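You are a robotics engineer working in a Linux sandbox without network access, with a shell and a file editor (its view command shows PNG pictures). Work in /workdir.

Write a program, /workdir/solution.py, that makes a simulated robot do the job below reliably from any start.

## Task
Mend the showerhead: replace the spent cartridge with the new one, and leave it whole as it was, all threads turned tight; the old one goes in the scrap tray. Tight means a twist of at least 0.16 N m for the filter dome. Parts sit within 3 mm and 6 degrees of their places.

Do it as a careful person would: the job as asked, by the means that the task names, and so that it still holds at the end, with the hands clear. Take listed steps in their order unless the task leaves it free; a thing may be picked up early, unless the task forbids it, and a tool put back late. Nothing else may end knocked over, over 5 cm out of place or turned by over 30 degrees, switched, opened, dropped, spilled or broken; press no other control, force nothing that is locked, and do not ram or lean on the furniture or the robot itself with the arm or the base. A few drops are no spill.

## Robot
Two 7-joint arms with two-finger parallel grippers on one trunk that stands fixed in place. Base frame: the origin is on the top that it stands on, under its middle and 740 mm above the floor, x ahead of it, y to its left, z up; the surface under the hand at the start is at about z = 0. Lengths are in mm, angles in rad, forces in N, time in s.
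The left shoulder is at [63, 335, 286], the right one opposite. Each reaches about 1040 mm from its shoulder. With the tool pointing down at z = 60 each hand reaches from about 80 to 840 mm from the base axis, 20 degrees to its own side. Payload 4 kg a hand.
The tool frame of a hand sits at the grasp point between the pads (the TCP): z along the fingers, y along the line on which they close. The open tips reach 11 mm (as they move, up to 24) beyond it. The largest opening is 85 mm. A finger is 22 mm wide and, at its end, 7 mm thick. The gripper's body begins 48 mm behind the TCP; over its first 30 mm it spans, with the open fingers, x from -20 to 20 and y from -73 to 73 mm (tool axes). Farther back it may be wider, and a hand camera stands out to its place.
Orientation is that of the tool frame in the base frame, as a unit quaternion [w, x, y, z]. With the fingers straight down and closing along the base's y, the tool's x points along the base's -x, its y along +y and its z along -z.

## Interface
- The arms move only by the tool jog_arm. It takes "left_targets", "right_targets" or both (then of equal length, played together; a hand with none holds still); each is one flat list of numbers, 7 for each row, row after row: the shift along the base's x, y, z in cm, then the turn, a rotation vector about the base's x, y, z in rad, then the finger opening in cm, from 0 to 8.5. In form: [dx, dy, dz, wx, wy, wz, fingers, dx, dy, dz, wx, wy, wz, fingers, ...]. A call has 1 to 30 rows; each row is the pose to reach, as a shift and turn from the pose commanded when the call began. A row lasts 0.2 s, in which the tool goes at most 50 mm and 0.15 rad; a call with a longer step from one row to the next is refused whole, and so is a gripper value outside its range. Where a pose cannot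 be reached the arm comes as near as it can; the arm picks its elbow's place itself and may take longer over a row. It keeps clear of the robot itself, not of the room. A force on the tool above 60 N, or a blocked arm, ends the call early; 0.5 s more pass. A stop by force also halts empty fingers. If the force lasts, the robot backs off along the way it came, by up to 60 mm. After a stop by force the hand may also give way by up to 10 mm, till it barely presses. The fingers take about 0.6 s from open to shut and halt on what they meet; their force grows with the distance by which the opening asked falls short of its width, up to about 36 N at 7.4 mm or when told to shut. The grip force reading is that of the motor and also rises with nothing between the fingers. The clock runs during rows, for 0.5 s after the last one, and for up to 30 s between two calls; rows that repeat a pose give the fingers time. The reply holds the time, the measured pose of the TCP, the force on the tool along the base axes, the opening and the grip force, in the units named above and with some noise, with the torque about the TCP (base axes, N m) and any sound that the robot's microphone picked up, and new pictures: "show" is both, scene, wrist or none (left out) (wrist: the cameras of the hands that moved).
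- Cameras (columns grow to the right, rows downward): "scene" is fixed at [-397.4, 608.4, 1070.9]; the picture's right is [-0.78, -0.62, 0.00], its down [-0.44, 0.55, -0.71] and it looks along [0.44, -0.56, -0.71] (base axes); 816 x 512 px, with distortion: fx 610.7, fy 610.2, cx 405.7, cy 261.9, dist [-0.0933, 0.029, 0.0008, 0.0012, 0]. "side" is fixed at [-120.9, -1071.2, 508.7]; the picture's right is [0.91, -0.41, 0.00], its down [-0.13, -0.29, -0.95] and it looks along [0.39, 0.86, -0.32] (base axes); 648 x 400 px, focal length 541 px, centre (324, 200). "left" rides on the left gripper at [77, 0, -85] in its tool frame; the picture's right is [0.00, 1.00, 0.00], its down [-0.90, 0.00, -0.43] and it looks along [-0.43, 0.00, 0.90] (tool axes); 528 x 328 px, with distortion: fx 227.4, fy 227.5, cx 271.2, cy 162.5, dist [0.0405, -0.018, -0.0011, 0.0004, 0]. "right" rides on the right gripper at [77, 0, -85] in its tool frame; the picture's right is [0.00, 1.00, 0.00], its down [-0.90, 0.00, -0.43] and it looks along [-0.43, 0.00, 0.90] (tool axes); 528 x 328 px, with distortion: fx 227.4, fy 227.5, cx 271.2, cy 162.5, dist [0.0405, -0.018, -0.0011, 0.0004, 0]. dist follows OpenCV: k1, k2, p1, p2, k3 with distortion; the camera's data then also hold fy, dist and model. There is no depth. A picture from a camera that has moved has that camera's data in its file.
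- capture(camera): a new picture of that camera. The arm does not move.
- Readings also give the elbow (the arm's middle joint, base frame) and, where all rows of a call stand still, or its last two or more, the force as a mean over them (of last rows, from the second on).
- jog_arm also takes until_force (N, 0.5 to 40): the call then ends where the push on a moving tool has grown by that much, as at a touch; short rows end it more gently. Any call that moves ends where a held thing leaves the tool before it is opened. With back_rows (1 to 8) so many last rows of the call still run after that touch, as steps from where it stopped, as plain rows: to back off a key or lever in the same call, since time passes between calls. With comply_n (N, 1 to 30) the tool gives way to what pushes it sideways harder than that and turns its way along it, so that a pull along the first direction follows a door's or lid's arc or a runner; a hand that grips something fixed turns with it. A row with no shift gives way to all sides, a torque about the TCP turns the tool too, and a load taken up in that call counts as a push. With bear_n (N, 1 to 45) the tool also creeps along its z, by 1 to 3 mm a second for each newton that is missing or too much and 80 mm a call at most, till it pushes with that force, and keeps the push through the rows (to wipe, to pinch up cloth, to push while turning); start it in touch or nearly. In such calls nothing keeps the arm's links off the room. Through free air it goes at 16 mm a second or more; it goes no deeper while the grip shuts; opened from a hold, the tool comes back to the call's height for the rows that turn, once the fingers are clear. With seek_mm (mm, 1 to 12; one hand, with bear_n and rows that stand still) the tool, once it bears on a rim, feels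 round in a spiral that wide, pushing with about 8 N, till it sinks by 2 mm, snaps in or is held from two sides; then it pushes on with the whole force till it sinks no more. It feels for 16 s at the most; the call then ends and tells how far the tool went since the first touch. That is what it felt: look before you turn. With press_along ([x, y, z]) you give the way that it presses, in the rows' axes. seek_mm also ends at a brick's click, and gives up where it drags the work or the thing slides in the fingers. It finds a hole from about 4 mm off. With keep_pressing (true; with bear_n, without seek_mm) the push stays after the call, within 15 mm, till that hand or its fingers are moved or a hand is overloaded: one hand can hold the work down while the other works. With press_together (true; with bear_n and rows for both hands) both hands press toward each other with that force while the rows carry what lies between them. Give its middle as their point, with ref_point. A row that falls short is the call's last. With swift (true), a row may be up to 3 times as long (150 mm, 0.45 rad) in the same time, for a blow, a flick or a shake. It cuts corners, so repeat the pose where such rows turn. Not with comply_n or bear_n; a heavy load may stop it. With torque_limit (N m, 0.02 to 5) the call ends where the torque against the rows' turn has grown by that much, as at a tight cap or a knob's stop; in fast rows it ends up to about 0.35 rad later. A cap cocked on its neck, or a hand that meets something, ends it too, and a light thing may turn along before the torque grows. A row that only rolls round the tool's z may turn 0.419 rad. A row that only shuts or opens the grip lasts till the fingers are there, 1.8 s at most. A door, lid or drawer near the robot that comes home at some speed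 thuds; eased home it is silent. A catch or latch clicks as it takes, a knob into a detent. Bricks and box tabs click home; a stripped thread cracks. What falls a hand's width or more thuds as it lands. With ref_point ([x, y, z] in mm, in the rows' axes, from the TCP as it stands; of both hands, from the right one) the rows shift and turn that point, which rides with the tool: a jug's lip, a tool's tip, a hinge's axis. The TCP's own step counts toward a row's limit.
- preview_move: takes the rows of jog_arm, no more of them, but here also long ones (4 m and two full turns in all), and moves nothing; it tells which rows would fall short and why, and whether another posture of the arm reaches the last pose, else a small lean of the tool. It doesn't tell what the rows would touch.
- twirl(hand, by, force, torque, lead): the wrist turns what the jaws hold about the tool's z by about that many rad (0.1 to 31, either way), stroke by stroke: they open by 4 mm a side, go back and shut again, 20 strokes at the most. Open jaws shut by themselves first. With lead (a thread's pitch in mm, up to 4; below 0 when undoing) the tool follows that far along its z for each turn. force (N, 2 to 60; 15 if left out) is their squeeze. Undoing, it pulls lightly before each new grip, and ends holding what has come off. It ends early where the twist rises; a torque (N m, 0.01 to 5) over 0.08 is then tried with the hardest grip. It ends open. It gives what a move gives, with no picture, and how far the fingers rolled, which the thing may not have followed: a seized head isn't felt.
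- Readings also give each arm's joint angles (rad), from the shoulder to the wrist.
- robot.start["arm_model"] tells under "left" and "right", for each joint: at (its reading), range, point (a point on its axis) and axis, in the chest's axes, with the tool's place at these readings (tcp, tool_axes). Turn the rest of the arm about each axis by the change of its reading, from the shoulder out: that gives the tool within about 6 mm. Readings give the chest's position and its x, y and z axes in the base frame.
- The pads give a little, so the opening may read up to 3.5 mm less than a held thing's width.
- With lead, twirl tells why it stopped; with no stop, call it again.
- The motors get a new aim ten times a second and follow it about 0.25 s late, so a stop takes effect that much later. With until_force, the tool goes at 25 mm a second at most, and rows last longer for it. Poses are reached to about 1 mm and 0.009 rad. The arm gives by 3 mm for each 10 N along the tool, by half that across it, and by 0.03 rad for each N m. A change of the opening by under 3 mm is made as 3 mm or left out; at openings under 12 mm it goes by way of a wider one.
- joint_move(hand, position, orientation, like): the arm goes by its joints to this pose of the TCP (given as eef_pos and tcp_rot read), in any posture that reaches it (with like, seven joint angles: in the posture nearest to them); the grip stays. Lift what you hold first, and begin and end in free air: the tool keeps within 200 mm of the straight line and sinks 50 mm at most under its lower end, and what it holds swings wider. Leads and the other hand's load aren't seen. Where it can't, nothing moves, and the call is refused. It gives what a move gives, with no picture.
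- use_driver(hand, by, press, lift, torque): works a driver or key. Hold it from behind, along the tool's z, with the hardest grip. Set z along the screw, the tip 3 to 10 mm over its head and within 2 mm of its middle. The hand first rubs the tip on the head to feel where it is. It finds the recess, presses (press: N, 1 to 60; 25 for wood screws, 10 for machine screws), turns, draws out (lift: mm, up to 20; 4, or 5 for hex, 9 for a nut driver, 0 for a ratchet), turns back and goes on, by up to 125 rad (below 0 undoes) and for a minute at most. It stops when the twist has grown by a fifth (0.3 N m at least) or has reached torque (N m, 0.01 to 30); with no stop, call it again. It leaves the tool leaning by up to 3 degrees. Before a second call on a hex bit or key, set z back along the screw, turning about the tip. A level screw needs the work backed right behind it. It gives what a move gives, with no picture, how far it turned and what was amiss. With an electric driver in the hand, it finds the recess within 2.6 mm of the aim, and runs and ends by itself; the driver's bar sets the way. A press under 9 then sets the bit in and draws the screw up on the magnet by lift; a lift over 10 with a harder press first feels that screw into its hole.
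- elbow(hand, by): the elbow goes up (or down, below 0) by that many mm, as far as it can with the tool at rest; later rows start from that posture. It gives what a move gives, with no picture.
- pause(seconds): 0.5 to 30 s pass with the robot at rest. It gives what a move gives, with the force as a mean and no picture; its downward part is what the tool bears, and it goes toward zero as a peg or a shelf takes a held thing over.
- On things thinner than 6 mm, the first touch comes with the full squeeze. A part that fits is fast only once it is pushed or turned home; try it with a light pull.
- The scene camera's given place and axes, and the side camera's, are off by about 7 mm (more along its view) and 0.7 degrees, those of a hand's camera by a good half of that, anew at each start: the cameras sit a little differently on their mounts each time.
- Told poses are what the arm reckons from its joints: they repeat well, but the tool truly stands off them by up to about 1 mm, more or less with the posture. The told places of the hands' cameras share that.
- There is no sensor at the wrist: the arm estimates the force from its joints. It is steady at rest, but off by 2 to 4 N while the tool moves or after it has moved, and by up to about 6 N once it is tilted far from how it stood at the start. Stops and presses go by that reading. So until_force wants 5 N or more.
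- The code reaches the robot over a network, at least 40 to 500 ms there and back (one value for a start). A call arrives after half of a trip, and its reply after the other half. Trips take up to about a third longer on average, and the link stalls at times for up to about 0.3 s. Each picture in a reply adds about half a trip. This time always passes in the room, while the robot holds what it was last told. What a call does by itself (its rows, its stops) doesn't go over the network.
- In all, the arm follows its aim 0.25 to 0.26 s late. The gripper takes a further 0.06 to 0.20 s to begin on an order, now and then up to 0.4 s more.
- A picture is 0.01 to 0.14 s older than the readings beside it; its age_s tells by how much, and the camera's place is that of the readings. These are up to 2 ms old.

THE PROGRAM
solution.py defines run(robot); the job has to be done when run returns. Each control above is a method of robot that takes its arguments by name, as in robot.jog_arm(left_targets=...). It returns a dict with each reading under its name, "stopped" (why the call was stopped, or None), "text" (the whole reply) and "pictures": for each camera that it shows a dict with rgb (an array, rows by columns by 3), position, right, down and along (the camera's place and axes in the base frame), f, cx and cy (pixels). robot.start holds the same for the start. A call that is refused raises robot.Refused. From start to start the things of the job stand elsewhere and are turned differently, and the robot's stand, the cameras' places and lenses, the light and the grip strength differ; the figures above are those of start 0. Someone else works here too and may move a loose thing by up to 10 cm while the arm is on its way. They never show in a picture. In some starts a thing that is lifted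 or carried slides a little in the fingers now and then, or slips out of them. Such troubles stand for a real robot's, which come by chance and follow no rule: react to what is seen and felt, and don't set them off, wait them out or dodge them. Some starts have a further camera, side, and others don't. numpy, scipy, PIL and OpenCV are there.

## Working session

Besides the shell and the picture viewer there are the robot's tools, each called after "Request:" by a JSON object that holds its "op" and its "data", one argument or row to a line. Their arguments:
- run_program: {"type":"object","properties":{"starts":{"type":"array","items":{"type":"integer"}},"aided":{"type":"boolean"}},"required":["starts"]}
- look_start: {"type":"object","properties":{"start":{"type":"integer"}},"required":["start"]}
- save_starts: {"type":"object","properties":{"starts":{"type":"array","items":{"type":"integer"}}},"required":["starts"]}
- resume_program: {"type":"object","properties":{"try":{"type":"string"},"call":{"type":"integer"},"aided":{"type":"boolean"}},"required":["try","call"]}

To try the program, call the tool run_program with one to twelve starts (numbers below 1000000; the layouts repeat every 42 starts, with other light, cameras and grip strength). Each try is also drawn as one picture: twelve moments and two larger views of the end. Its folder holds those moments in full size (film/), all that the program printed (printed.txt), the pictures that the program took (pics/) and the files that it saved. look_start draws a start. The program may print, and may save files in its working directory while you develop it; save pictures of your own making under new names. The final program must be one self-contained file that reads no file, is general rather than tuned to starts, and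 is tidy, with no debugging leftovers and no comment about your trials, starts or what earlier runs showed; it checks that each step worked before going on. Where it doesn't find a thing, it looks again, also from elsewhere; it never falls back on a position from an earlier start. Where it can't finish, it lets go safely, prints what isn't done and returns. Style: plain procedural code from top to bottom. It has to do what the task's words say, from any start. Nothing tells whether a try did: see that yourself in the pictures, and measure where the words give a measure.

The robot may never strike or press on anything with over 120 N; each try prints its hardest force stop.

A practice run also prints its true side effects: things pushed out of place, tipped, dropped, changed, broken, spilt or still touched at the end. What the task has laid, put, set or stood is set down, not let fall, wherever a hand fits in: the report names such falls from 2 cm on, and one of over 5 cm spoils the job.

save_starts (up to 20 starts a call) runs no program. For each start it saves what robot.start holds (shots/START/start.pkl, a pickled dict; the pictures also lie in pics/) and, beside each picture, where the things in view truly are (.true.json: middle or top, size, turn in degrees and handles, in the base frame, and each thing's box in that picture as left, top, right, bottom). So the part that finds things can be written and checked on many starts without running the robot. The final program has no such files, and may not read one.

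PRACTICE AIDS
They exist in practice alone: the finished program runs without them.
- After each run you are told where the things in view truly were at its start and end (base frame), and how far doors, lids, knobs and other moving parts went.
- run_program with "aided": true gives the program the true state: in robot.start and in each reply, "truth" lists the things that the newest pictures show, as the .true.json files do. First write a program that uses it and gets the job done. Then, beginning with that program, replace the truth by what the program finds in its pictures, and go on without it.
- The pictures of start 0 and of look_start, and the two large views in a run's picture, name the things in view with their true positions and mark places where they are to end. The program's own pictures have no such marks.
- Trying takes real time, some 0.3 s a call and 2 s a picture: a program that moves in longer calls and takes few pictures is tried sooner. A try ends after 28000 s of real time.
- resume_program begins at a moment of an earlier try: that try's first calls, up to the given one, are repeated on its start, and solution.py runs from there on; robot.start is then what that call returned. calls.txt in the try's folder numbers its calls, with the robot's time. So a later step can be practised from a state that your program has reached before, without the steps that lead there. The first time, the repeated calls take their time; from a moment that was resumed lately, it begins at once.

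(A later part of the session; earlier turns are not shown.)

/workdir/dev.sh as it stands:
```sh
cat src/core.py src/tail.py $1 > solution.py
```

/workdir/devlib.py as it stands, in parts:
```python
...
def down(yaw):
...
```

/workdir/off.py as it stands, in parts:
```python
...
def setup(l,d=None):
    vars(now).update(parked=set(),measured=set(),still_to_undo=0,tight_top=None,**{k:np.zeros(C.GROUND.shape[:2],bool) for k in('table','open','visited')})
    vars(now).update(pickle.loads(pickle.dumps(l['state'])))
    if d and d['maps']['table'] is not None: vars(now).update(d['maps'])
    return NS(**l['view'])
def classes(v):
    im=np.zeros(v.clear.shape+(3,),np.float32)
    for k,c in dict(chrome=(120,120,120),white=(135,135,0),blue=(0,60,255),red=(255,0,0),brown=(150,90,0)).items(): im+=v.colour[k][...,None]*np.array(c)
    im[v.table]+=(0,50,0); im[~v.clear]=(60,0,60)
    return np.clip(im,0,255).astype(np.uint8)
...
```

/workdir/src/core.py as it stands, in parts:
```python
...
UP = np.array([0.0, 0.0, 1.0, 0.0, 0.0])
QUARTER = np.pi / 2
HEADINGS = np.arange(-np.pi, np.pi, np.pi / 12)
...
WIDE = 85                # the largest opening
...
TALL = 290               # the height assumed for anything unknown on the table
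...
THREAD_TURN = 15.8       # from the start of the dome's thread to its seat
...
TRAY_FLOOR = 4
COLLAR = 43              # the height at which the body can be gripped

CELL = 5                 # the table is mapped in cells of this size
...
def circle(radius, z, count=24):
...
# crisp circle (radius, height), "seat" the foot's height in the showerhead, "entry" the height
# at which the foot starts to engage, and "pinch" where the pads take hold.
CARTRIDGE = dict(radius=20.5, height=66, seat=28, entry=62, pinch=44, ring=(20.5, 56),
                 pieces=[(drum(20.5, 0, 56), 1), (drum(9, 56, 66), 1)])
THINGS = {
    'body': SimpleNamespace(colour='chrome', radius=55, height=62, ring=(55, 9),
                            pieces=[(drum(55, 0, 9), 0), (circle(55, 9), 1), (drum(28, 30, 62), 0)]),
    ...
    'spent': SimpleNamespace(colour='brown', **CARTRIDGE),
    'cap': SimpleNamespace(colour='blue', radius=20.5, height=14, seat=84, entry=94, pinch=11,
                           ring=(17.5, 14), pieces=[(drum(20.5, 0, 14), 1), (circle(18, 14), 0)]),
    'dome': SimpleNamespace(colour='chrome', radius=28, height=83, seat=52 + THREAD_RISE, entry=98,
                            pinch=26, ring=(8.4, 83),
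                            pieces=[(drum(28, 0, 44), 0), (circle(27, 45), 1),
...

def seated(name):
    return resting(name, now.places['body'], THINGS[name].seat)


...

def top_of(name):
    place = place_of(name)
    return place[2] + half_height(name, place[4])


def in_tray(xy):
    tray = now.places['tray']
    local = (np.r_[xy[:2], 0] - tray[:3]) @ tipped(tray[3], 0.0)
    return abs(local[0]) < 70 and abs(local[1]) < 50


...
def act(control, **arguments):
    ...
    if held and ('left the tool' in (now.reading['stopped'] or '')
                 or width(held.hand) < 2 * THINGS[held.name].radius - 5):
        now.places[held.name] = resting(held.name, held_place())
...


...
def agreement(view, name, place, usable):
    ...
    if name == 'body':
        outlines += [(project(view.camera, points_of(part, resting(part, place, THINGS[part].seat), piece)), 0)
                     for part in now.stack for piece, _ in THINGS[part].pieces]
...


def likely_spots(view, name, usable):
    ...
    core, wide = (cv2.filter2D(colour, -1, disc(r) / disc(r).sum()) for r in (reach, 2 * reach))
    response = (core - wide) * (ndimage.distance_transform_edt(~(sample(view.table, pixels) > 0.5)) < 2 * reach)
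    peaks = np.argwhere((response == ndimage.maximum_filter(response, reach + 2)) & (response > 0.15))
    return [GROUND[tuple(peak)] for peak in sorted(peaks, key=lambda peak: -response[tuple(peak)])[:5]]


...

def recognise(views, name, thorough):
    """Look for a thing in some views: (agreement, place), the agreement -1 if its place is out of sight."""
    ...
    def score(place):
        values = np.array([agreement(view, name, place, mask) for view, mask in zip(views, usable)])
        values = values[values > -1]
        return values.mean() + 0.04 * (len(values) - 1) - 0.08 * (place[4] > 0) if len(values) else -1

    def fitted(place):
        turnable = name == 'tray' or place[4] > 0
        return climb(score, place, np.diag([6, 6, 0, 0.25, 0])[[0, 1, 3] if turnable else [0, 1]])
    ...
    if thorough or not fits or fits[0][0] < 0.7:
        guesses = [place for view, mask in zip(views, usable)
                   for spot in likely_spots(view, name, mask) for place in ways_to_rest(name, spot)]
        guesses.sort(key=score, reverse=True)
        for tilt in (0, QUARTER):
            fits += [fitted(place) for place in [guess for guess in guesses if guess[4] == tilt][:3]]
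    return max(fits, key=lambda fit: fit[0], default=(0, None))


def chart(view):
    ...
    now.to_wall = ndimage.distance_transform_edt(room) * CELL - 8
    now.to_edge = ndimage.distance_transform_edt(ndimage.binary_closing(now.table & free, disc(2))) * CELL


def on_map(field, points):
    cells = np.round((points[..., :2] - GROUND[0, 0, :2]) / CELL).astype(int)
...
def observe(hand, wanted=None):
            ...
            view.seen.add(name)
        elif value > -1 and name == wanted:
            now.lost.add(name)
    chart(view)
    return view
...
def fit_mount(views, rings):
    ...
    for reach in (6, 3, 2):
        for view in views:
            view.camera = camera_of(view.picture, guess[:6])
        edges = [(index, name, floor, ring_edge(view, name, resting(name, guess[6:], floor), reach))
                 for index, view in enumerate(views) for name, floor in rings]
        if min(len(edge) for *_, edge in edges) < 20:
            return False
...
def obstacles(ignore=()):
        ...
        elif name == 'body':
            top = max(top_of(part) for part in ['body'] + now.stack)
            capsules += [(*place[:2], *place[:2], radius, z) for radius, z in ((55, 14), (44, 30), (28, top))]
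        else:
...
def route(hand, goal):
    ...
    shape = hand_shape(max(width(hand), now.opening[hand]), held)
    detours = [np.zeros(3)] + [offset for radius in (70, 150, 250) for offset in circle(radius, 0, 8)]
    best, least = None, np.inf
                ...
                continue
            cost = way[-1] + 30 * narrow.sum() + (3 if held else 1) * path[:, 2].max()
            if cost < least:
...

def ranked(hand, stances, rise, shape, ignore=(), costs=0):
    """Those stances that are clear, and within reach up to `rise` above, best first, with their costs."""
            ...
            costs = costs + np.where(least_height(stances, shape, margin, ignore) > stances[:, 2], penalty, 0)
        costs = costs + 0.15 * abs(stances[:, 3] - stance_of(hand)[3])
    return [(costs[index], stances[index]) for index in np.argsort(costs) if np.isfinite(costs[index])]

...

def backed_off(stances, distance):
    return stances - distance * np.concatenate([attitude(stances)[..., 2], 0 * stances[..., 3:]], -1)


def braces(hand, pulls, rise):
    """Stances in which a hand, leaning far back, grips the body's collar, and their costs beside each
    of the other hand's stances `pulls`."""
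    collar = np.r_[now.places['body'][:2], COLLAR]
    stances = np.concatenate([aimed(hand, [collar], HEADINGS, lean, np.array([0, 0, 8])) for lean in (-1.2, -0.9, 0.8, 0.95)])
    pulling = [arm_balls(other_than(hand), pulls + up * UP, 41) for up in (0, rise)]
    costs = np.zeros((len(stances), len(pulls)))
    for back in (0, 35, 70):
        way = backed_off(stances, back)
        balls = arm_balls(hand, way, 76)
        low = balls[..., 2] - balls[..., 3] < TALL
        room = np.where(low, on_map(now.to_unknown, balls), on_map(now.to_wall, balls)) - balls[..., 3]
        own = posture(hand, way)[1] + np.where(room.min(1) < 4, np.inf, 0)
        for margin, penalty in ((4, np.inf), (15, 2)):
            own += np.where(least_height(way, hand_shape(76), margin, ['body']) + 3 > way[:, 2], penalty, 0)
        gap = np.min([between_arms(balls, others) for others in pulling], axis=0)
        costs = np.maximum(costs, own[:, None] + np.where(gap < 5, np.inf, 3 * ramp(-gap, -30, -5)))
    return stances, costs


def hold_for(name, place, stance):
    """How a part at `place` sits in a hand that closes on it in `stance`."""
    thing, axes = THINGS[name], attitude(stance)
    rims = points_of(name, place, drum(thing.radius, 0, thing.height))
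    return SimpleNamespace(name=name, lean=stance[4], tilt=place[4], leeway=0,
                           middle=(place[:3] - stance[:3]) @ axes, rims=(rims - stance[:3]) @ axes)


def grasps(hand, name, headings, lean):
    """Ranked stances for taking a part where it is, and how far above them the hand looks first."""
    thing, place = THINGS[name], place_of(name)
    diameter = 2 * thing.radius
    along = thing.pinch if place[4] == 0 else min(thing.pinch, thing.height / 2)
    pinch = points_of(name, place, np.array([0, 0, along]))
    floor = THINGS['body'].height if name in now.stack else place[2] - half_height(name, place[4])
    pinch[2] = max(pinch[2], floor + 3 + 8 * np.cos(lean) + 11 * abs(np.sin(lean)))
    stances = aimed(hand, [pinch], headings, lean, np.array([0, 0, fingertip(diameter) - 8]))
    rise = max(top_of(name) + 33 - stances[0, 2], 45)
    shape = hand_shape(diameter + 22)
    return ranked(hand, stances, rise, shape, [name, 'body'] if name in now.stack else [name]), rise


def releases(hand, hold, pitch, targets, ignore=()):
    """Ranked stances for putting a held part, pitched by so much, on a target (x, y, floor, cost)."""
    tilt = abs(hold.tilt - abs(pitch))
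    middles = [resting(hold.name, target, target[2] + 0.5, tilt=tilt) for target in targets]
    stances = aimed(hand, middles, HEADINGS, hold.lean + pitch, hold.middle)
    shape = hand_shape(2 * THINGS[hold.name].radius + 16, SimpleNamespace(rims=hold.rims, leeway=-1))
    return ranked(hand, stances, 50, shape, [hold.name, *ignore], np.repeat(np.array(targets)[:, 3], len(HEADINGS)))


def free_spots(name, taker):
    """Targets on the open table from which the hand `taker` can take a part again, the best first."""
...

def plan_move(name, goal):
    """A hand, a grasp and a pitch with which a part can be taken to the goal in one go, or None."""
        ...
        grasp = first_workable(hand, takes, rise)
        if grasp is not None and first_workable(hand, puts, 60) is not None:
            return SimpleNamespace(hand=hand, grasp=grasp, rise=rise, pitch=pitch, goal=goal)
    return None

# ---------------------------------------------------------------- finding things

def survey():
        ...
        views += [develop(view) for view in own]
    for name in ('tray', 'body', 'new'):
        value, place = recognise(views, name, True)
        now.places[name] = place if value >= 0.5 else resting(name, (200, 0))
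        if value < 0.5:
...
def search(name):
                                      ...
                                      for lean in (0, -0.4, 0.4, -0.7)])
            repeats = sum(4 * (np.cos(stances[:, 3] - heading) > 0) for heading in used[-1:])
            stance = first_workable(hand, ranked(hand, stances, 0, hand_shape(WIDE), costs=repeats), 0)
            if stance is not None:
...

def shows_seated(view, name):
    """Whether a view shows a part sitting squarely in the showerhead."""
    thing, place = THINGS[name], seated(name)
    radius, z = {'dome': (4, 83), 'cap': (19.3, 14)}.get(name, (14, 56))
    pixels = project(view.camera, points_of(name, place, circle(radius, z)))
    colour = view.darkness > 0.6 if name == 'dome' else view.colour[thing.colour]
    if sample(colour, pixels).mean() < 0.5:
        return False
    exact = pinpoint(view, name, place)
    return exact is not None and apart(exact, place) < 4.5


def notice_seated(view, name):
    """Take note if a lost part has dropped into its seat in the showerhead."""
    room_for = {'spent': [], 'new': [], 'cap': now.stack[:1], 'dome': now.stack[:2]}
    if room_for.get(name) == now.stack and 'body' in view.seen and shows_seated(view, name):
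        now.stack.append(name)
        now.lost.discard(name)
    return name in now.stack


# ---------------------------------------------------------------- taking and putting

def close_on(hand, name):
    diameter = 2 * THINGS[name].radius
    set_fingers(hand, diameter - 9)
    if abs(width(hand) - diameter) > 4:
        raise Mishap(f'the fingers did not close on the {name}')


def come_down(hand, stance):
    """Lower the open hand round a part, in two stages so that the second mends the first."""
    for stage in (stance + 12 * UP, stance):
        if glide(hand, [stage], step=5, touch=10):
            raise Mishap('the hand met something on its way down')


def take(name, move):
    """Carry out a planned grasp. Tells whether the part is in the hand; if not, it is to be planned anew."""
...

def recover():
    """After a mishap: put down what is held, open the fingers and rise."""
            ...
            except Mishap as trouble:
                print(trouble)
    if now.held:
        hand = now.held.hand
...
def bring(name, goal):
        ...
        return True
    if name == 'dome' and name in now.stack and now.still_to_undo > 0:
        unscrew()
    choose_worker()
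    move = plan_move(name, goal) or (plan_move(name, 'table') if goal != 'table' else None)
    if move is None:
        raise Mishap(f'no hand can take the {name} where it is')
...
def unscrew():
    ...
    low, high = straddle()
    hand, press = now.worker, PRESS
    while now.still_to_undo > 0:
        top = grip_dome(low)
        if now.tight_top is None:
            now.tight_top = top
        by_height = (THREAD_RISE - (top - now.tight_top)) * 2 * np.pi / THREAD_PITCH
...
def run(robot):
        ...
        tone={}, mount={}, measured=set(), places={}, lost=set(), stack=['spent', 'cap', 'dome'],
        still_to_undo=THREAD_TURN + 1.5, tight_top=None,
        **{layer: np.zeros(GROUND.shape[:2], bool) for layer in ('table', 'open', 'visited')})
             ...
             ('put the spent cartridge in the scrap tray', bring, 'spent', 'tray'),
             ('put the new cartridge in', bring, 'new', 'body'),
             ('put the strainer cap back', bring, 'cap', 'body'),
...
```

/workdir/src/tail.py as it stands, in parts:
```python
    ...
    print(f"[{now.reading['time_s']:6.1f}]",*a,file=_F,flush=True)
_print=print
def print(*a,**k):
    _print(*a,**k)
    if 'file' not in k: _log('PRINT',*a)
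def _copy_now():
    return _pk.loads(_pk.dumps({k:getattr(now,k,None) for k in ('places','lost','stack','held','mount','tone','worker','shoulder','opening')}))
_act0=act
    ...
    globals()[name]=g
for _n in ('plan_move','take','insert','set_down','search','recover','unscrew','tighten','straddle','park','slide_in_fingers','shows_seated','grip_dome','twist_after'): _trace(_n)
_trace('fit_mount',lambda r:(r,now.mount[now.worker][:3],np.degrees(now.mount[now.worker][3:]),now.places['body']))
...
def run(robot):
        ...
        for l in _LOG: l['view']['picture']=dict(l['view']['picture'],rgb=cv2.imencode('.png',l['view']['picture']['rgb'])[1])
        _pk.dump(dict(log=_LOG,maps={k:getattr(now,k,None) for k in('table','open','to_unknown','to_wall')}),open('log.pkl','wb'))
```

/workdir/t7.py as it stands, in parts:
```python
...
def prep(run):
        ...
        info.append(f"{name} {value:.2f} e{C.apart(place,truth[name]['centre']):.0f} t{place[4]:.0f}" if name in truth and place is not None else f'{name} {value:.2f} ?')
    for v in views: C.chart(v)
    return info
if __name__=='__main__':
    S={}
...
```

```bash
cd /workdir && cp src/core.py src/core_v1.py && python - <<'E'
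s=open('src/core.py').read()
def between(a,b,new):
    global s
    i=s.index(a); j=s.index(b,i); s=s[:i]+new+s[j:]
def rep(a,b):
    global s
    assert a in s,a
    s=s.replace(a,b)

# ---- things
rep('''at which the foot starts to engage, and "pinch" where the pads take hold.
CARTRIDGE = dict(radius=20.5, height=66, seat=28, entry=62, pinch=44, ring=(20.5, 56),''','''at which the foot starts to engage, "pinch" where the pads take hold and "girth" the width there.
CARTRIDGE = dict(radius=20.5, height=66, seat=28, entry=62, pinch=44, girth=41, ring=(20.5, 56),''')
rep("radius=55, height=62, ring=(55, 9),","radius=55, height=62, pinch=45, girth=56, ring=(55, 9),")
rep("entry=94, pinch=11,\n","entry=94, pinch=11, girth=41,\n")
rep("pinch=26, ring=(8.4, 83),","pinch=26, girth=56, ring=(8.4, 83),")
rep("COLLAR = 43              # the height at which the body can be gripped\n","PUSH = 25                # N that seat the cartridge\n")
rep("or width(held.hand) < 2 * THINGS[held.name].radius - 5):","or width(held.hand) < THINGS[held.name].girth - 5):")
rep('''def seated(name):
    return resting(name, now.places['body'], THINGS[name].seat)
''','''def seated(name, body=None):
    """The place of a part in the showerhead."""
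    return resting(name, now.places['body'] if body is None else body, THINGS[name].seat + now.proud.get(name, 0))
''')
rep("points_of(part, resting(part, place, THINGS[part].seat), piece)","points_of(part, seated(part, place), piece)")
rep('''    place = place_of(name)
    return place[2] + half_height(name, place[4])
''','''    place = place_of(now.stack[-1] if name == 'body' and now.stack else name)
    return max(place[2] + half_height(now.stack[-1] if name == 'body' and now.stack else name, place[4]), 0)
''')
between("def top_of(name):","def in_tray",'''def top_of(name):
    """The height of a thing's top; for the body, with all that is stacked in it."""
    if name == 'body' and now.stack:
        return top_of(now.stack[-1])
    place = place_of(name)
    return place[2] + half_height(name, place[4])


''')
rep('''            top = max(top_of(part) for part in ['body'] + now.stack)
            capsules += [(*place[:2], *place[:2], radius, z) for radius, z in ((55, 14), (44, 30), (28, top))]''','''            capsules += [(*place[:2], *place[:2], radius, z) for radius, z in ((55, 14), (44, 30), (28, top_of(name)))]''')

# ---- plausibility
rep('''        values = values[values > -1]
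        return values.mean() + 0.04 * (len(values) - 1) - 0.08 * (place[4] > 0) if len(values) else -1
''','''        values = values[values > -1]
        if not len(values):
            return -1
        return values.mean() + 0.04 * (len(values) - 1) - 0.08 * (place[4] > 0)
''')
rep('''        guesses = [place for view, mask in zip(views, usable)
                   for spot in likely_spots(view, name, mask) for place in ways_to_rest(name, spot)]
        guesses.sort(key=score, reverse=True)
        for tilt in (0, QUARTER):
            fits += [fitted(place) for place in [guess for guess in guesses if guess[4] == tilt][:3]]
''','''        guesses = [place for view, mask in zip(views, usable)
                   for spot in likely_spots(view, name, mask) for place in ways_to_rest(name, spot)]
        guesses.sort(key=score, reverse=True)
        for tilt in (0, QUARTER):
            for value, place in map(fitted, [guess for guess in guesses if guess[4] == tilt][:3]):
                fits.append((max(value - doubt(name, place, len(views)), 0), place))
''')
rep('''def recognise(views, name, thorough):''','''def doubt(name, place, views):
    """How much it speaks against a find that it lies off the mapped table or where none was before."""
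    refuted = any(other == name and apart(place, spot) < 20 for other, spot in now.refuted)
    return (1.0 * (not on_map(now.top, place)) + 0.3 * refuted
            + 0.3 * (views == 1 and on_map(now.to_unknown, place) < 8))


def recognise(views, name, thorough):''')
rep("    response = (core - wide) * (ndimage.distance_transform_edt(~(sample(view.table, pixels) > 0.5)) < 2 * reach)\n","    response = (core - wide) * now.top\n")
rep('''    now.to_edge = ndimage.distance_transform_edt(ndimage.binary_closing(now.table & free, disc(2))) * CELL
''','''    now.to_edge = ndimage.distance_transform_edt(ndimage.binary_closing(now.table & free, disc(2))) * CELL
    table = ndimage.binary_opening(now.table, disc(1))
    now.top = ndimage.distance_transform_edt(ndimage.distance_transform_edt(~table) * CELL < 80) * CELL > 75
''')
rep('''        elif value > -1 and name == wanted:
            now.lost.add(name)
''','''        elif value > -1 and name == wanted and name not in now.lost:
            now.refuted.append((name, now.places[name]))
            now.lost.add(name)
''')
rep('''    for name in ('tray', 'body', 'new'):
        value, place = recognise(views, name, True)
''','''    for view in views:
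        chart(view)
    for name in ('tray', 'body', 'new'):
        value, place = recognise(views, name, True)
''')

# ---- routes keep clear of the other arm
rep('''    detours = [np.zeros(3)]''','''    other = other_than(hand)
    beside = arm_balls(other, stance_of(other)[None], width(other))
    detours = [np.zeros(3)]''')
rep('''            cost = way[-1] + 30 * narrow.sum()''','''            if between_arms(arm_balls(hand, path[::2], width(hand)), beside).min() < 0:
                continue
            cost = way[-1] + 30 * narrow.sum()''')
rep('''        costs = costs + 0.15 * abs(stances[:, 3] - stance_of(hand)[3])
''','''        costs = costs + 0.15 * abs(stances[:, 3] - stance_of(hand)[3]) + repeats(hand, stances)
''')
rep('''def ranked(hand, stances''','''def repeats(hand, stances):
    """A cost for stances that have been tried before, so that a second try differs from the first."""
    return sum(3 * (abs(stances - old) < [8, 8, 8, 0.4, 0.1]).all(1) for owner, old in now.tried if owner == hand)


def ranked(hand, stances''')
rep('''            repeats = sum(4 * (np.cos(stances[:, 3] - heading) > 0) for heading in used[-1:])
            stance = first_workable(hand, ranked(hand, stances, 0, hand_shape(WIDE), costs=repeats), 0)''','''            alike = sum(4 * (np.cos(stances[:, 3] - heading) > 0) for heading in used[-1:])
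            stance = first_workable(hand, ranked(hand, stances, 0, hand_shape(WIDE), costs=alike), 0)''')

between("def backed_off(","def hold_for(",'''def backed_off(stances, distance):
    """Stances drawn back along the tool's own axis."""
    return stances - distance * np.concatenate([attitude(stances)[..., 2], 0 * stances[..., 3:]], -1)


def braces(hand, pulls):
    """Leaning stances in which a hand grips the body's collar, and the cost of each one
    beside each of the stances from which the other hand could pull the cartridge."""
    collar = np.r_[now.places['body'][:2], THINGS['body'].pinch - 2]
    stances = np.concatenate([aimed(hand, [collar], HEADINGS, lean, np.array([0, 0, 8]))
                              for lean in (-1.2, -0.9, 0.8, 0.95)])
    pulling = [arm_balls(other_than(hand), pulls + rise * UP, 41) for rise in (0, 60)]
    costs = np.zeros((len(stances), len(pulls)))
    for back in (0, 35, 70):
        way = backed_off(stances, back)
        balls = arm_balls(hand, way, 76)
        low = balls[..., 2] - balls[..., 3] < TALL
        room = np.where(low, on_map(now.to_unknown, balls), on_map(now.to_wall, balls)) - balls[..., 3]
        own = posture(hand, way)[1] + np.where(room.min(1) < 4, np.inf, 0) + repeats(hand, stances)
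        for margin, penalty in ((4, np.inf), (15, 2)):
            own += np.where(least_height(way, hand_shape(76), margin, ['body']) + 3 > way[:, 2], penalty, 0)
        gap = np.min([between_arms(balls, others) for others in pulling], axis=0)
        costs = np.maximum(costs, own[:, None] + np.where(gap < 5, np.inf, 3 * ramp(-gap, -30, -5)))
    return stances, costs


def with_brace(hand, takes):
    """Those of a hand's ranked grasps that leave the other hand room to hold the body, ranked anew."""
    if not takes:
        return []
    extras = braces(other_than(hand), np.array([stance for _, stance in takes]))[1].min(0)
    return sorted([(cost + extra, stance) for (cost, stance), extra in zip(takes, extras) if np.isfinite(extra)],
                  key=lambda take: take[0])


''')
between("def grasps(","def free_spots(",'''def grasps(hand, name, headings, lean):
    """Ranked stances for taking a thing where it is, and how far above them the hand looks first."""
    thing, place = THINGS[name], place_of(name)
    along = thing.pinch if place[4] == 0 else min(thing.pinch, thing.height / 2)
    pinch = points_of(name, place, np.array([0, 0, along]))
    floor = THINGS['body'].height if name in now.stack else place[2] - half_height(name, place[4])
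    pinch[2] = max(pinch[2], floor + 3 + 8 * np.cos(lean) + 11 * abs(np.sin(lean)), top_of(name) - 57)
    stances = aimed(hand, [pinch], headings, lean, np.array([0, 0, fingertip(thing.girth) - 8]))
    rise = max(top_of(name) + 33 - stances[0, 2], 45)
    shape = hand_shape(thing.girth + 22)
    return ranked(hand, stances, rise, shape, [name, 'body'] if name in now.stack else [name]), rise


def releases(hand, hold, pitch, targets, goal):
    """Ranked stances for putting a held part, pitched by so much, on a target (x, y, floor, cost)."""
    tilt = abs(hold.tilt - abs(pitch))
    middles = [resting(hold.name, target, target[2] + 0.5, tilt=tilt) for target in targets]
    stances = aimed(hand, middles, HEADINGS, hold.lean + pitch, hold.middle)
    shape = hand_shape(THINGS[hold.name].girth + 16, SimpleNamespace(rims=hold.rims, leeway=-1))
    ignore = [hold.name, 'body'] if goal == 'body' else [hold.name]
    return ranked(hand, stances, 50, shape, ignore, np.repeat(np.array(targets)[:, 3], len(HEADINGS)))


''')
between("def plan_move(","# ---------------------------------------------------------------- finding things",'''def plan_move(name, goal, braced=False):
    """A hand, a grasp and a pitch with which a part can be taken to the goal in one go, or None."""
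    targets, moves = targets_at(name, goal), []
    for hands, headings, lean, pitch, cost in styles(name, goal) if targets else []:
        for hand in hands:
            takes, rise = grasps(hand, name, headings, lean)
            takes = with_brace(hand, takes) if braced else takes
            puts = takes and releases(hand, hold_for(name, place_of(name), takes[0][1]), pitch, targets, goal)
            if puts:
                moves.append((cost + takes[0][0] + puts[0][0] + 1.5 * (hand != now.worker),
                              hand, takes, rise, puts, pitch))
    for _, hand, takes, rise, puts, pitch in sorted(moves, key=lambda move: move[0])[:8]:
        grasp = first_workable(hand, takes, rise)
        if grasp is not None and first_workable(hand, puts, 60) is not None:
            return SimpleNamespace(hand=hand, grasp=grasp, rise=rise, pitch=pitch, goal=goal, braced=braced)
    return None


''')
between("def shows_seated(","def come_down(",'''def shows_seated(view, name):
    """Whether a view shows a part sitting squarely in the showerhead. Notes how far a cartridge stands proud."""
    thing, body = THINGS[name], now.places['body']
    radius, z = {'dome': (4, 83), 'cap': (19.3, 14)}.get(name, (14, 56))
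    colour = view.darkness > 0.6 if name == 'dome' else view.colour[thing.colour]
    fits = []
    for proud in range(0, 33, 4) if name in ('new', 'spent') else [0]:
        place = resting(name, body, thing.seat + proud)
        if sample(colour, project(view.camera, points_of(name, place, circle(radius, z)))).mean() > 0.5:
            exact = pinpoint(view, name, place)
            if exact is not None and apart(exact, place) < 4.5:
                fits.append((apart(exact, place), proud))
    if fits:
        now.proud[name] = min(fits)[1] if min(fits)[1] > 4 else 0
    return bool(fits)


def notice_seated(view, name):
    """Take note if a lost part has dropped into its seat in the showerhead."""
    room_for = {'spent': [], 'new': [], 'cap': now.stack[:1], 'dome': now.stack[:2]}
    if room_for.get(name) == now.stack and 'body' in view.seen and shows_seated(view, name):
        now.stack.append(name)
        now.lost.discard(name)
    return name in now.stack


# ---------------------------------------------------------------- taking and putting

def close_on(hand, name):
    set_fingers(hand, THINGS[name].girth - 9)
    if abs(width(hand) - THINGS[name].girth) > 4:
        raise Mishap(f'the fingers did not close on the {name}')


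''')
between("def take(name, move):","def recover():",'''def look_before(name, hand, stance, rise):
    """Hover over a planned stance and look. Returns the stance corrected, or None if it is to be planned anew."""
    anchor = 'body' if name in now.stack else name
    planned = place_of(name).copy()
    travel(hand, stance + rise * UP)
    view = observe(hand, anchor)
    if anchor not in view.seen:
        now.lost.add(anchor)
        return None
    if name in now.stack and not shows_seated(view, name):
        now.places[name] = seated(name)
        now.stack.remove(name)
        now.lost.add(name)
        return None
    change = place_of(name) - planned
    if np.linalg.norm(change[:3]) > 8 or change[4] or abs(wrapped(change[3])) * planned[4] > 0.25:
        return None
    return stance + np.r_[change[:3], 0, 0]


def take(name, move):
    """Carry out a planned grasp. Tells whether the part is in the hand; if not, it is to be planned anew."""
    hand, anchor = move.hand, 'body' if name in now.stack else name
    now.opening[hand] = min(THINGS[name].girth + 22, WIDE)
    grasp = look_before(name, hand, move.grasp, move.rise)
    if grasp is None:
        return False
    place = place_of(name).copy()
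    now.tried.append((hand, grasp))
    come_down(hand, grasp)
    if anchor not in observe(hand).seen or apart(place_of(name), place) > 7:
        raise Mishap(f'the {name} is no longer between the fingers')
    close_on(hand, name)
    hold = hold_for(name, place, stance_of(hand))
    hold.hand, hold.leeway, hold.pitch = hand, 18, move.pitch
    hold.rims[:, 1] -= hold.middle[1]
    hold.middle[1] = 0
    if move.braced:
        pull_against_brace(hold)
    elif name in now.stack:
        lift_off(hold)
    else:
        now.held = hold
        glide(hand, [stance_of(hand) + 24 * UP], step=12)
    return True


def unstack(hold):
    """Count a gripped part as held; returns the stance at which it is well clear of the showerhead."""
    name = hold.name
    now.places[name], now.held = seated(name), hold
    now.stack.remove(name)
    return stance_of(hold.hand) + (THINGS[name].entry - THINGS[name].seat - now.proud.pop(name, 0) + 24) * UP


def lift_off(hold):
    """Lift the gripped part straight off the showerhead, making sure that the body stays down."""
    hand, body, start = hold.hand, now.places['body'].copy(), stance_of(hold.hand)
    clear = unstack(hold)
    for rise in (12, 20):
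        glide(hand, [start + rise * UP], step=6)
        exact = pinpoint(develop(snapshot(hand)), 'body', body)
        if exact is None or apart(exact, body) > 3.5:
            glide(hand, [start - 2 * UP], step=2, touch=6)
            now.held = None
            now.stack.append(hold.name)
            now.stuck.add(hold.name)
            raise Mishap(f'the body came up with the {hold.name}')
    now.places['body'] = exact
    glide(hand, [clear], step=20)


def pull_against_brace(hold):
    """Hold the body by its collar with the other hand, and draw the gripped part out of it."""
    hand, helper = hold.hand, other_than(hold.hand)
    stances, costs = braces(helper, stance_of(hand)[None])
    now.opening[helper] = 76
    for index in np.argsort(costs[:, 0])[:min(np.isfinite(costs).sum(), 10)]:
        brace, ready = stances[index], backed_off(stances[index], 70)
        path = route(helper, ready)
        if path is not None and previews_well(helper, [*path, brace]):
            break
    else:
        raise Mishap('the other hand finds no way to the body')
    now.tried.append((helper, brace))
    now.parked.discard(helper)
    glide(helper, path)
    try:
        if glide(helper, [backed_off(brace, 12)], step=5, touch=10) or glide(helper, [brace], step=5, touch=10):
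            raise Mishap('the other hand met something on its way to the body')
        close_on(helper, 'body')
        glide(hand, [unstack(hold)], step=3)
    finally:
        set_fingers(helper, 76)
        glide(helper, [ready], step=15)
        park(helper)


def let_go(hand):
    """Open the fingers and rise clear of the part."""
    name, middle, tilt = now.held.name, held_place(), abs(now.held.tilt - abs(now.held.pitch))
    stance = stance_of(hand)
    axis = attitude(stance) @ (now.held.rims[24:] - now.held.rims[:24]).mean(0)
    now.places[name] = np.r_[middle, np.arctan2(axis[1], axis[0]) if tilt else 0, tilt]
    now.held = None
    set_fingers(hand, THINGS[name].girth + 16)
    glide(hand, [np.r_[stance[:2], max(top_of(name) + 33, stance[2] + 45), stance[3:]]], step=20)
    set_fingers(hand, WIDE)


def carry_over(goal):
    """Carry the held part over its goal, looking again on arrival; returns the stance that puts it there."""
    hand, name = now.held.hand, now.held.name
    rise = THINGS[name].entry - THINGS[name].seat + 26 if goal == 'body' else 55 if goal == 'tray' else 26
    for _ in range(4):
        targets = targets_at(name, goal)
        release = first_workable(hand, targets and releases(hand, now.held, now.held.pitch, targets, goal), rise)
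        if release is None:
            break
        before = now.places.get(goal, release).copy()
        travel(hand, release + rise * UP)
        view = observe(hand, goal)
        if goal in now.lost or (goal == 'body' and goal not in view.seen):
            break
        shift = now.places.get(goal, release)[:2] - before[:2]
        floor = least_height(release[None], hand_shape(width(hand), now.held), 2, [goal] if goal == 'body' else [])
        if floor[0] < release[2] + 20 and np.linalg.norm(shift) < 8:
            return release + np.r_[shift, 0, 0, 0]
    raise Mishap(f'found no way to put the {name} on the {goal}')


def set_down(goal):
    """Stand the held part on the table or in the tray."""
    hand, name = now.held.hand, now.held.name
    release = carry_over(goal)
    if not (glide(hand, [release + 24 * UP], step=5, touch=6) or glide(hand, [release - 6 * UP], step=2.5, touch=6)):
        raise Mishap(f'the {name} did not come to rest')
    if stance_of(hand)[2] > release[2] + 22:
        raise Mishap(f'the {name} came down on something')
    now.held.middle += (stance_of(hand)[2] - release[2]) * -tool_pose(hand)[1][2]
    let_go(hand)
    if name not in observe(hand, name).seen:
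        now.lost.add(name)


def insert():
    """Lower the held part into its seat in the showerhead, feeling for the way in if it catches."""
    hand, name = now.held.hand, now.held.name
    release, depth = carry_over('body'), THINGS[name].entry - THINGS[name].seat

    def short():
        return stance_of(hand)[2] - release[2]

    for above in (depth + 12, depth + 4):
        if glide(hand, [release + above * UP], step=4, touch=6):
            break
    exact = pinpoint(develop(snapshot(hand)), 'body', now.places['body'])
    if exact is None or apart(exact, now.places['body']) > 2.5:
        raise Mishap('the body is no longer under the hand')
    glide(hand, [release - 5 * UP], step=3, touch=6)
    if name == 'new':
        stand_still(hand, 12, bear_n=14)
    if short() > (depth - 8 if name == 'new' else 3):
        stand_still(hand, 3, bear_n=14 if name == 'new' else 8, seek_mm=5)
    if short() > depth - 3:
        raise Mishap(f'the {name} does not go into its seat')
    let_go(hand)
    now.stack.append(name)
    view = observe(hand, 'body')
    if 'body' in view.seen and not shows_seated(view, name):
        now.stack.remove(name)
        now.lost.add(name)
        raise Mishap(f'the {name} does not sit in its seat')


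def press_home():
    """Push the new cartridge down with the shut fingertips. Tells whether its height shows it seated."""
    persist('put the new cartridge in', bring, 'new', 'body')
    choose_worker()
    hand = now.worker
    stance = first_workable(hand, *grasps(hand, 'new', HEADINGS, 0))
    if stance is None:
        raise Mishap('the hand cannot stand over the new cartridge')
    now.opening[hand] = WIDE
    stance = look_before('new', hand, stance, 50)
    if stance is None:
        return False
    home = np.r_[stance[:2], THINGS['new'].seat + THINGS['new'].height + fingertip(0), stance[3:]]
    set_fingers(hand, 0)
    if not glide(hand, [home - 5 * UP], step=3, touch=6):
        raise Mishap('the new cartridge is not under the fingertips')
    stand_still(hand, 12, bear_n=PUSH + 15 * ('new' in now.stuck))
    proud = stance_of(hand)[2] - home[2]
    act('jog_arm', **rows_to(hand, stance_of(hand) + np.outer([15, 30, 45], UP)))
    now.proud['new'] = proud if proud > 2 else 0
    now.stuck.add('new')
    return proud <= 2


''')
rep('''    if name == 'dome' and name in now.stack and now.still_to_undo > 0:
        unscrew()
    choose_worker()
    move = plan_move(name, goal) or (plan_move(name, 'table') if goal != 'table' else None)
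''','''    if name == 'dome' and name in now.stack and (now.still_to_undo > 0 or name in now.stuck):
        unscrew()
    choose_worker()
    braced = name in now.stack and (name == 'spent' or name in now.stuck)
    move = plan_move(name, goal, braced) or (plan_move(name, 'table', braced) if goal != 'table' else None)
''')
rep('''    hand, press = now.worker, PRESS
''','''    hand, press = now.worker, PRESS
    if 'dome' in now.stuck:
        now.stuck.remove('dome')
        now.still_to_undo = np.pi
''')
rep("('put the new cartridge in', bring, 'new', 'body'),","('seat the new cartridge', press_home),")
rep("still_to_undo=THREAD_TURN + 1.5, tight_top=None,","still_to_undo=THREAD_TURN + 1.5, tight_top=None, proud={}, stuck=set(), tried=[], refuted=[],")
rep("            print(trouble)\n            shaken = True","            print(trouble)\n            shaken = True")
open('src/core.py','w').write(s)

t=open('src/tail.py').read()
t=t.replace("'slide_in_fingers',","'pull_against_brace','press_home',").replace("'shoulder','opening')","'shoulder','opening','proud','stuck','tried','refuted')").replace("('table','open','to_unknown','to_wall')","('table','open','to_unknown','to_wall','to_edge','top','visited')")
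t=t.replace("    _print(*a,**k)\n    if 'file' not in k: _log('PRINT',*a)","    if 'file' in k: return _print(*a,**k)\n    _log('PRINT',*a); m=' '.join(map(str,a))\n    if m not in _SAID: _SAID.add(m); _print(m[:110])")
t=t.replace("_print=print\n","_print=print; _SAID=set()\n")
open('src/tail.py','w').write(t)
t=open('off.py').read()
t=t.replace("vars(now).update(parked=set(),","vars(now).update(proud={},stuck=set(),tried=[],refuted=[],parked=set(),")
t=t.replace("vars(now).update(d['maps'])\n","""
        vars(now).update(d['maps'])
        if 'top' not in d['maps']:
            from scipy import ndimage
            table = ndimage.binary_opening(now.table, C.disc(1)); now.top = ndimage.distance_transform_edt(ndimage.distance_transform_edt(~table) * 5 < 80) * 5 > 75
""").replace("is not None: \n","is not None:\n")
open('off.py','w').write(t)
t=open('t7.py').read()
t=t.replace("    info=[]\n","    info=[]\n    for v in views: C.chart(v)\n")
open('t7.py','w').write(t)
E
python t7.py | awk '{print $1,$3,$4,$5,$8,$9,$10,$13,$14,$15,$16}' | column -c 200; python bench.py '022_start4*' 022_start50 022_start51 022_start54 | grep -v low
```

```text
body 407 wanted 165 true pct [0.78 0.91 0.98] any [0.76 0.89 0.98] false [0.   0.21 0.31] pin err [0.27 1.17 3.38 4.74]
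   false: 022_51#28 0.31 [ -99. -556.] 022_47#32 0.29 [430. 246.] 022_47#31 0.27 [330. 158.] 022_46#21 0.21 [430. 146.] 022_46#24 0.21 [429. 144.]
tray 430 wanted 8 true pct [0.4  0.43 0.85] any [0.4  0.94 1.03] false [0.   0.   0.36] pin err [-1. -1. -1. -1.]
   false: 022_54#32 0.36 [ 226. -203.] 022_54#33 0.25 [ 236. -220.]
new 394 wanted 21 true pct [0.87 0.97 0.99] any [0.52 0.78 0.98] false [0.41 0.65 0.79] pin err [0.11 0.67 1.07 1.31]
   false: 022_51#16 0.79 [ -82. -122.] 022_54#11 0.72 [281.  18.] 022_51#15 0.68 [ -66. -167.] 022_54#32 0.65 [ 236. -309.] 022_51#50 0.65 [ -68. -130.]
spent 102 wanted 4 true pct [0.93 0.94 0.96] any [0.72 0.73 0.88] false [0.65 0.76 0.79] pin err [0.36 0.76 1.06 1.1 ]
   false: 022_42#62 0.79 [ -60. -209.] 022_42#34 0.76 [ -60. -210.] 022_42#30 0.75 [ -61. -210.] 022_42#38 0.71 [ -60. -224.] 022_49#33 0.70 [260. 590.]
cap 306 wanted 13 true pct [0.81 0.85 0.91] any [0.15 0.58 0.84] false [0.   0.   0.56] pin err [0.24 0.47 1.17 1.37]
   false: 022_54#28 0.56 [ 492. -312.]
dome 357 wanted 13 true pct [0.97 1.   1.05] any [0.86 0.96 1.02] false [0.7  0.91 0.99] pin err [0.25 0.72 1.5  1.87]
   false: 022_51#15 0.99 [ -19. -167.] 022_51#35 0.91 [ -19. -142.] 022_51#44 0.91 [ -18. -142.] 022_51#53 0.91 [ -19. -142.] 022_54#21 0.91 [ 256. -218.]bash: column: command not found
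```

```bash
cd /workdir && wc -l src/core.py src/tail.py && cat dev.sh
```

```text
 1500 src/core.py
   65 src/tail.py
 1565 total
cat src/core.py src/tail.py $1 > solution.py
```

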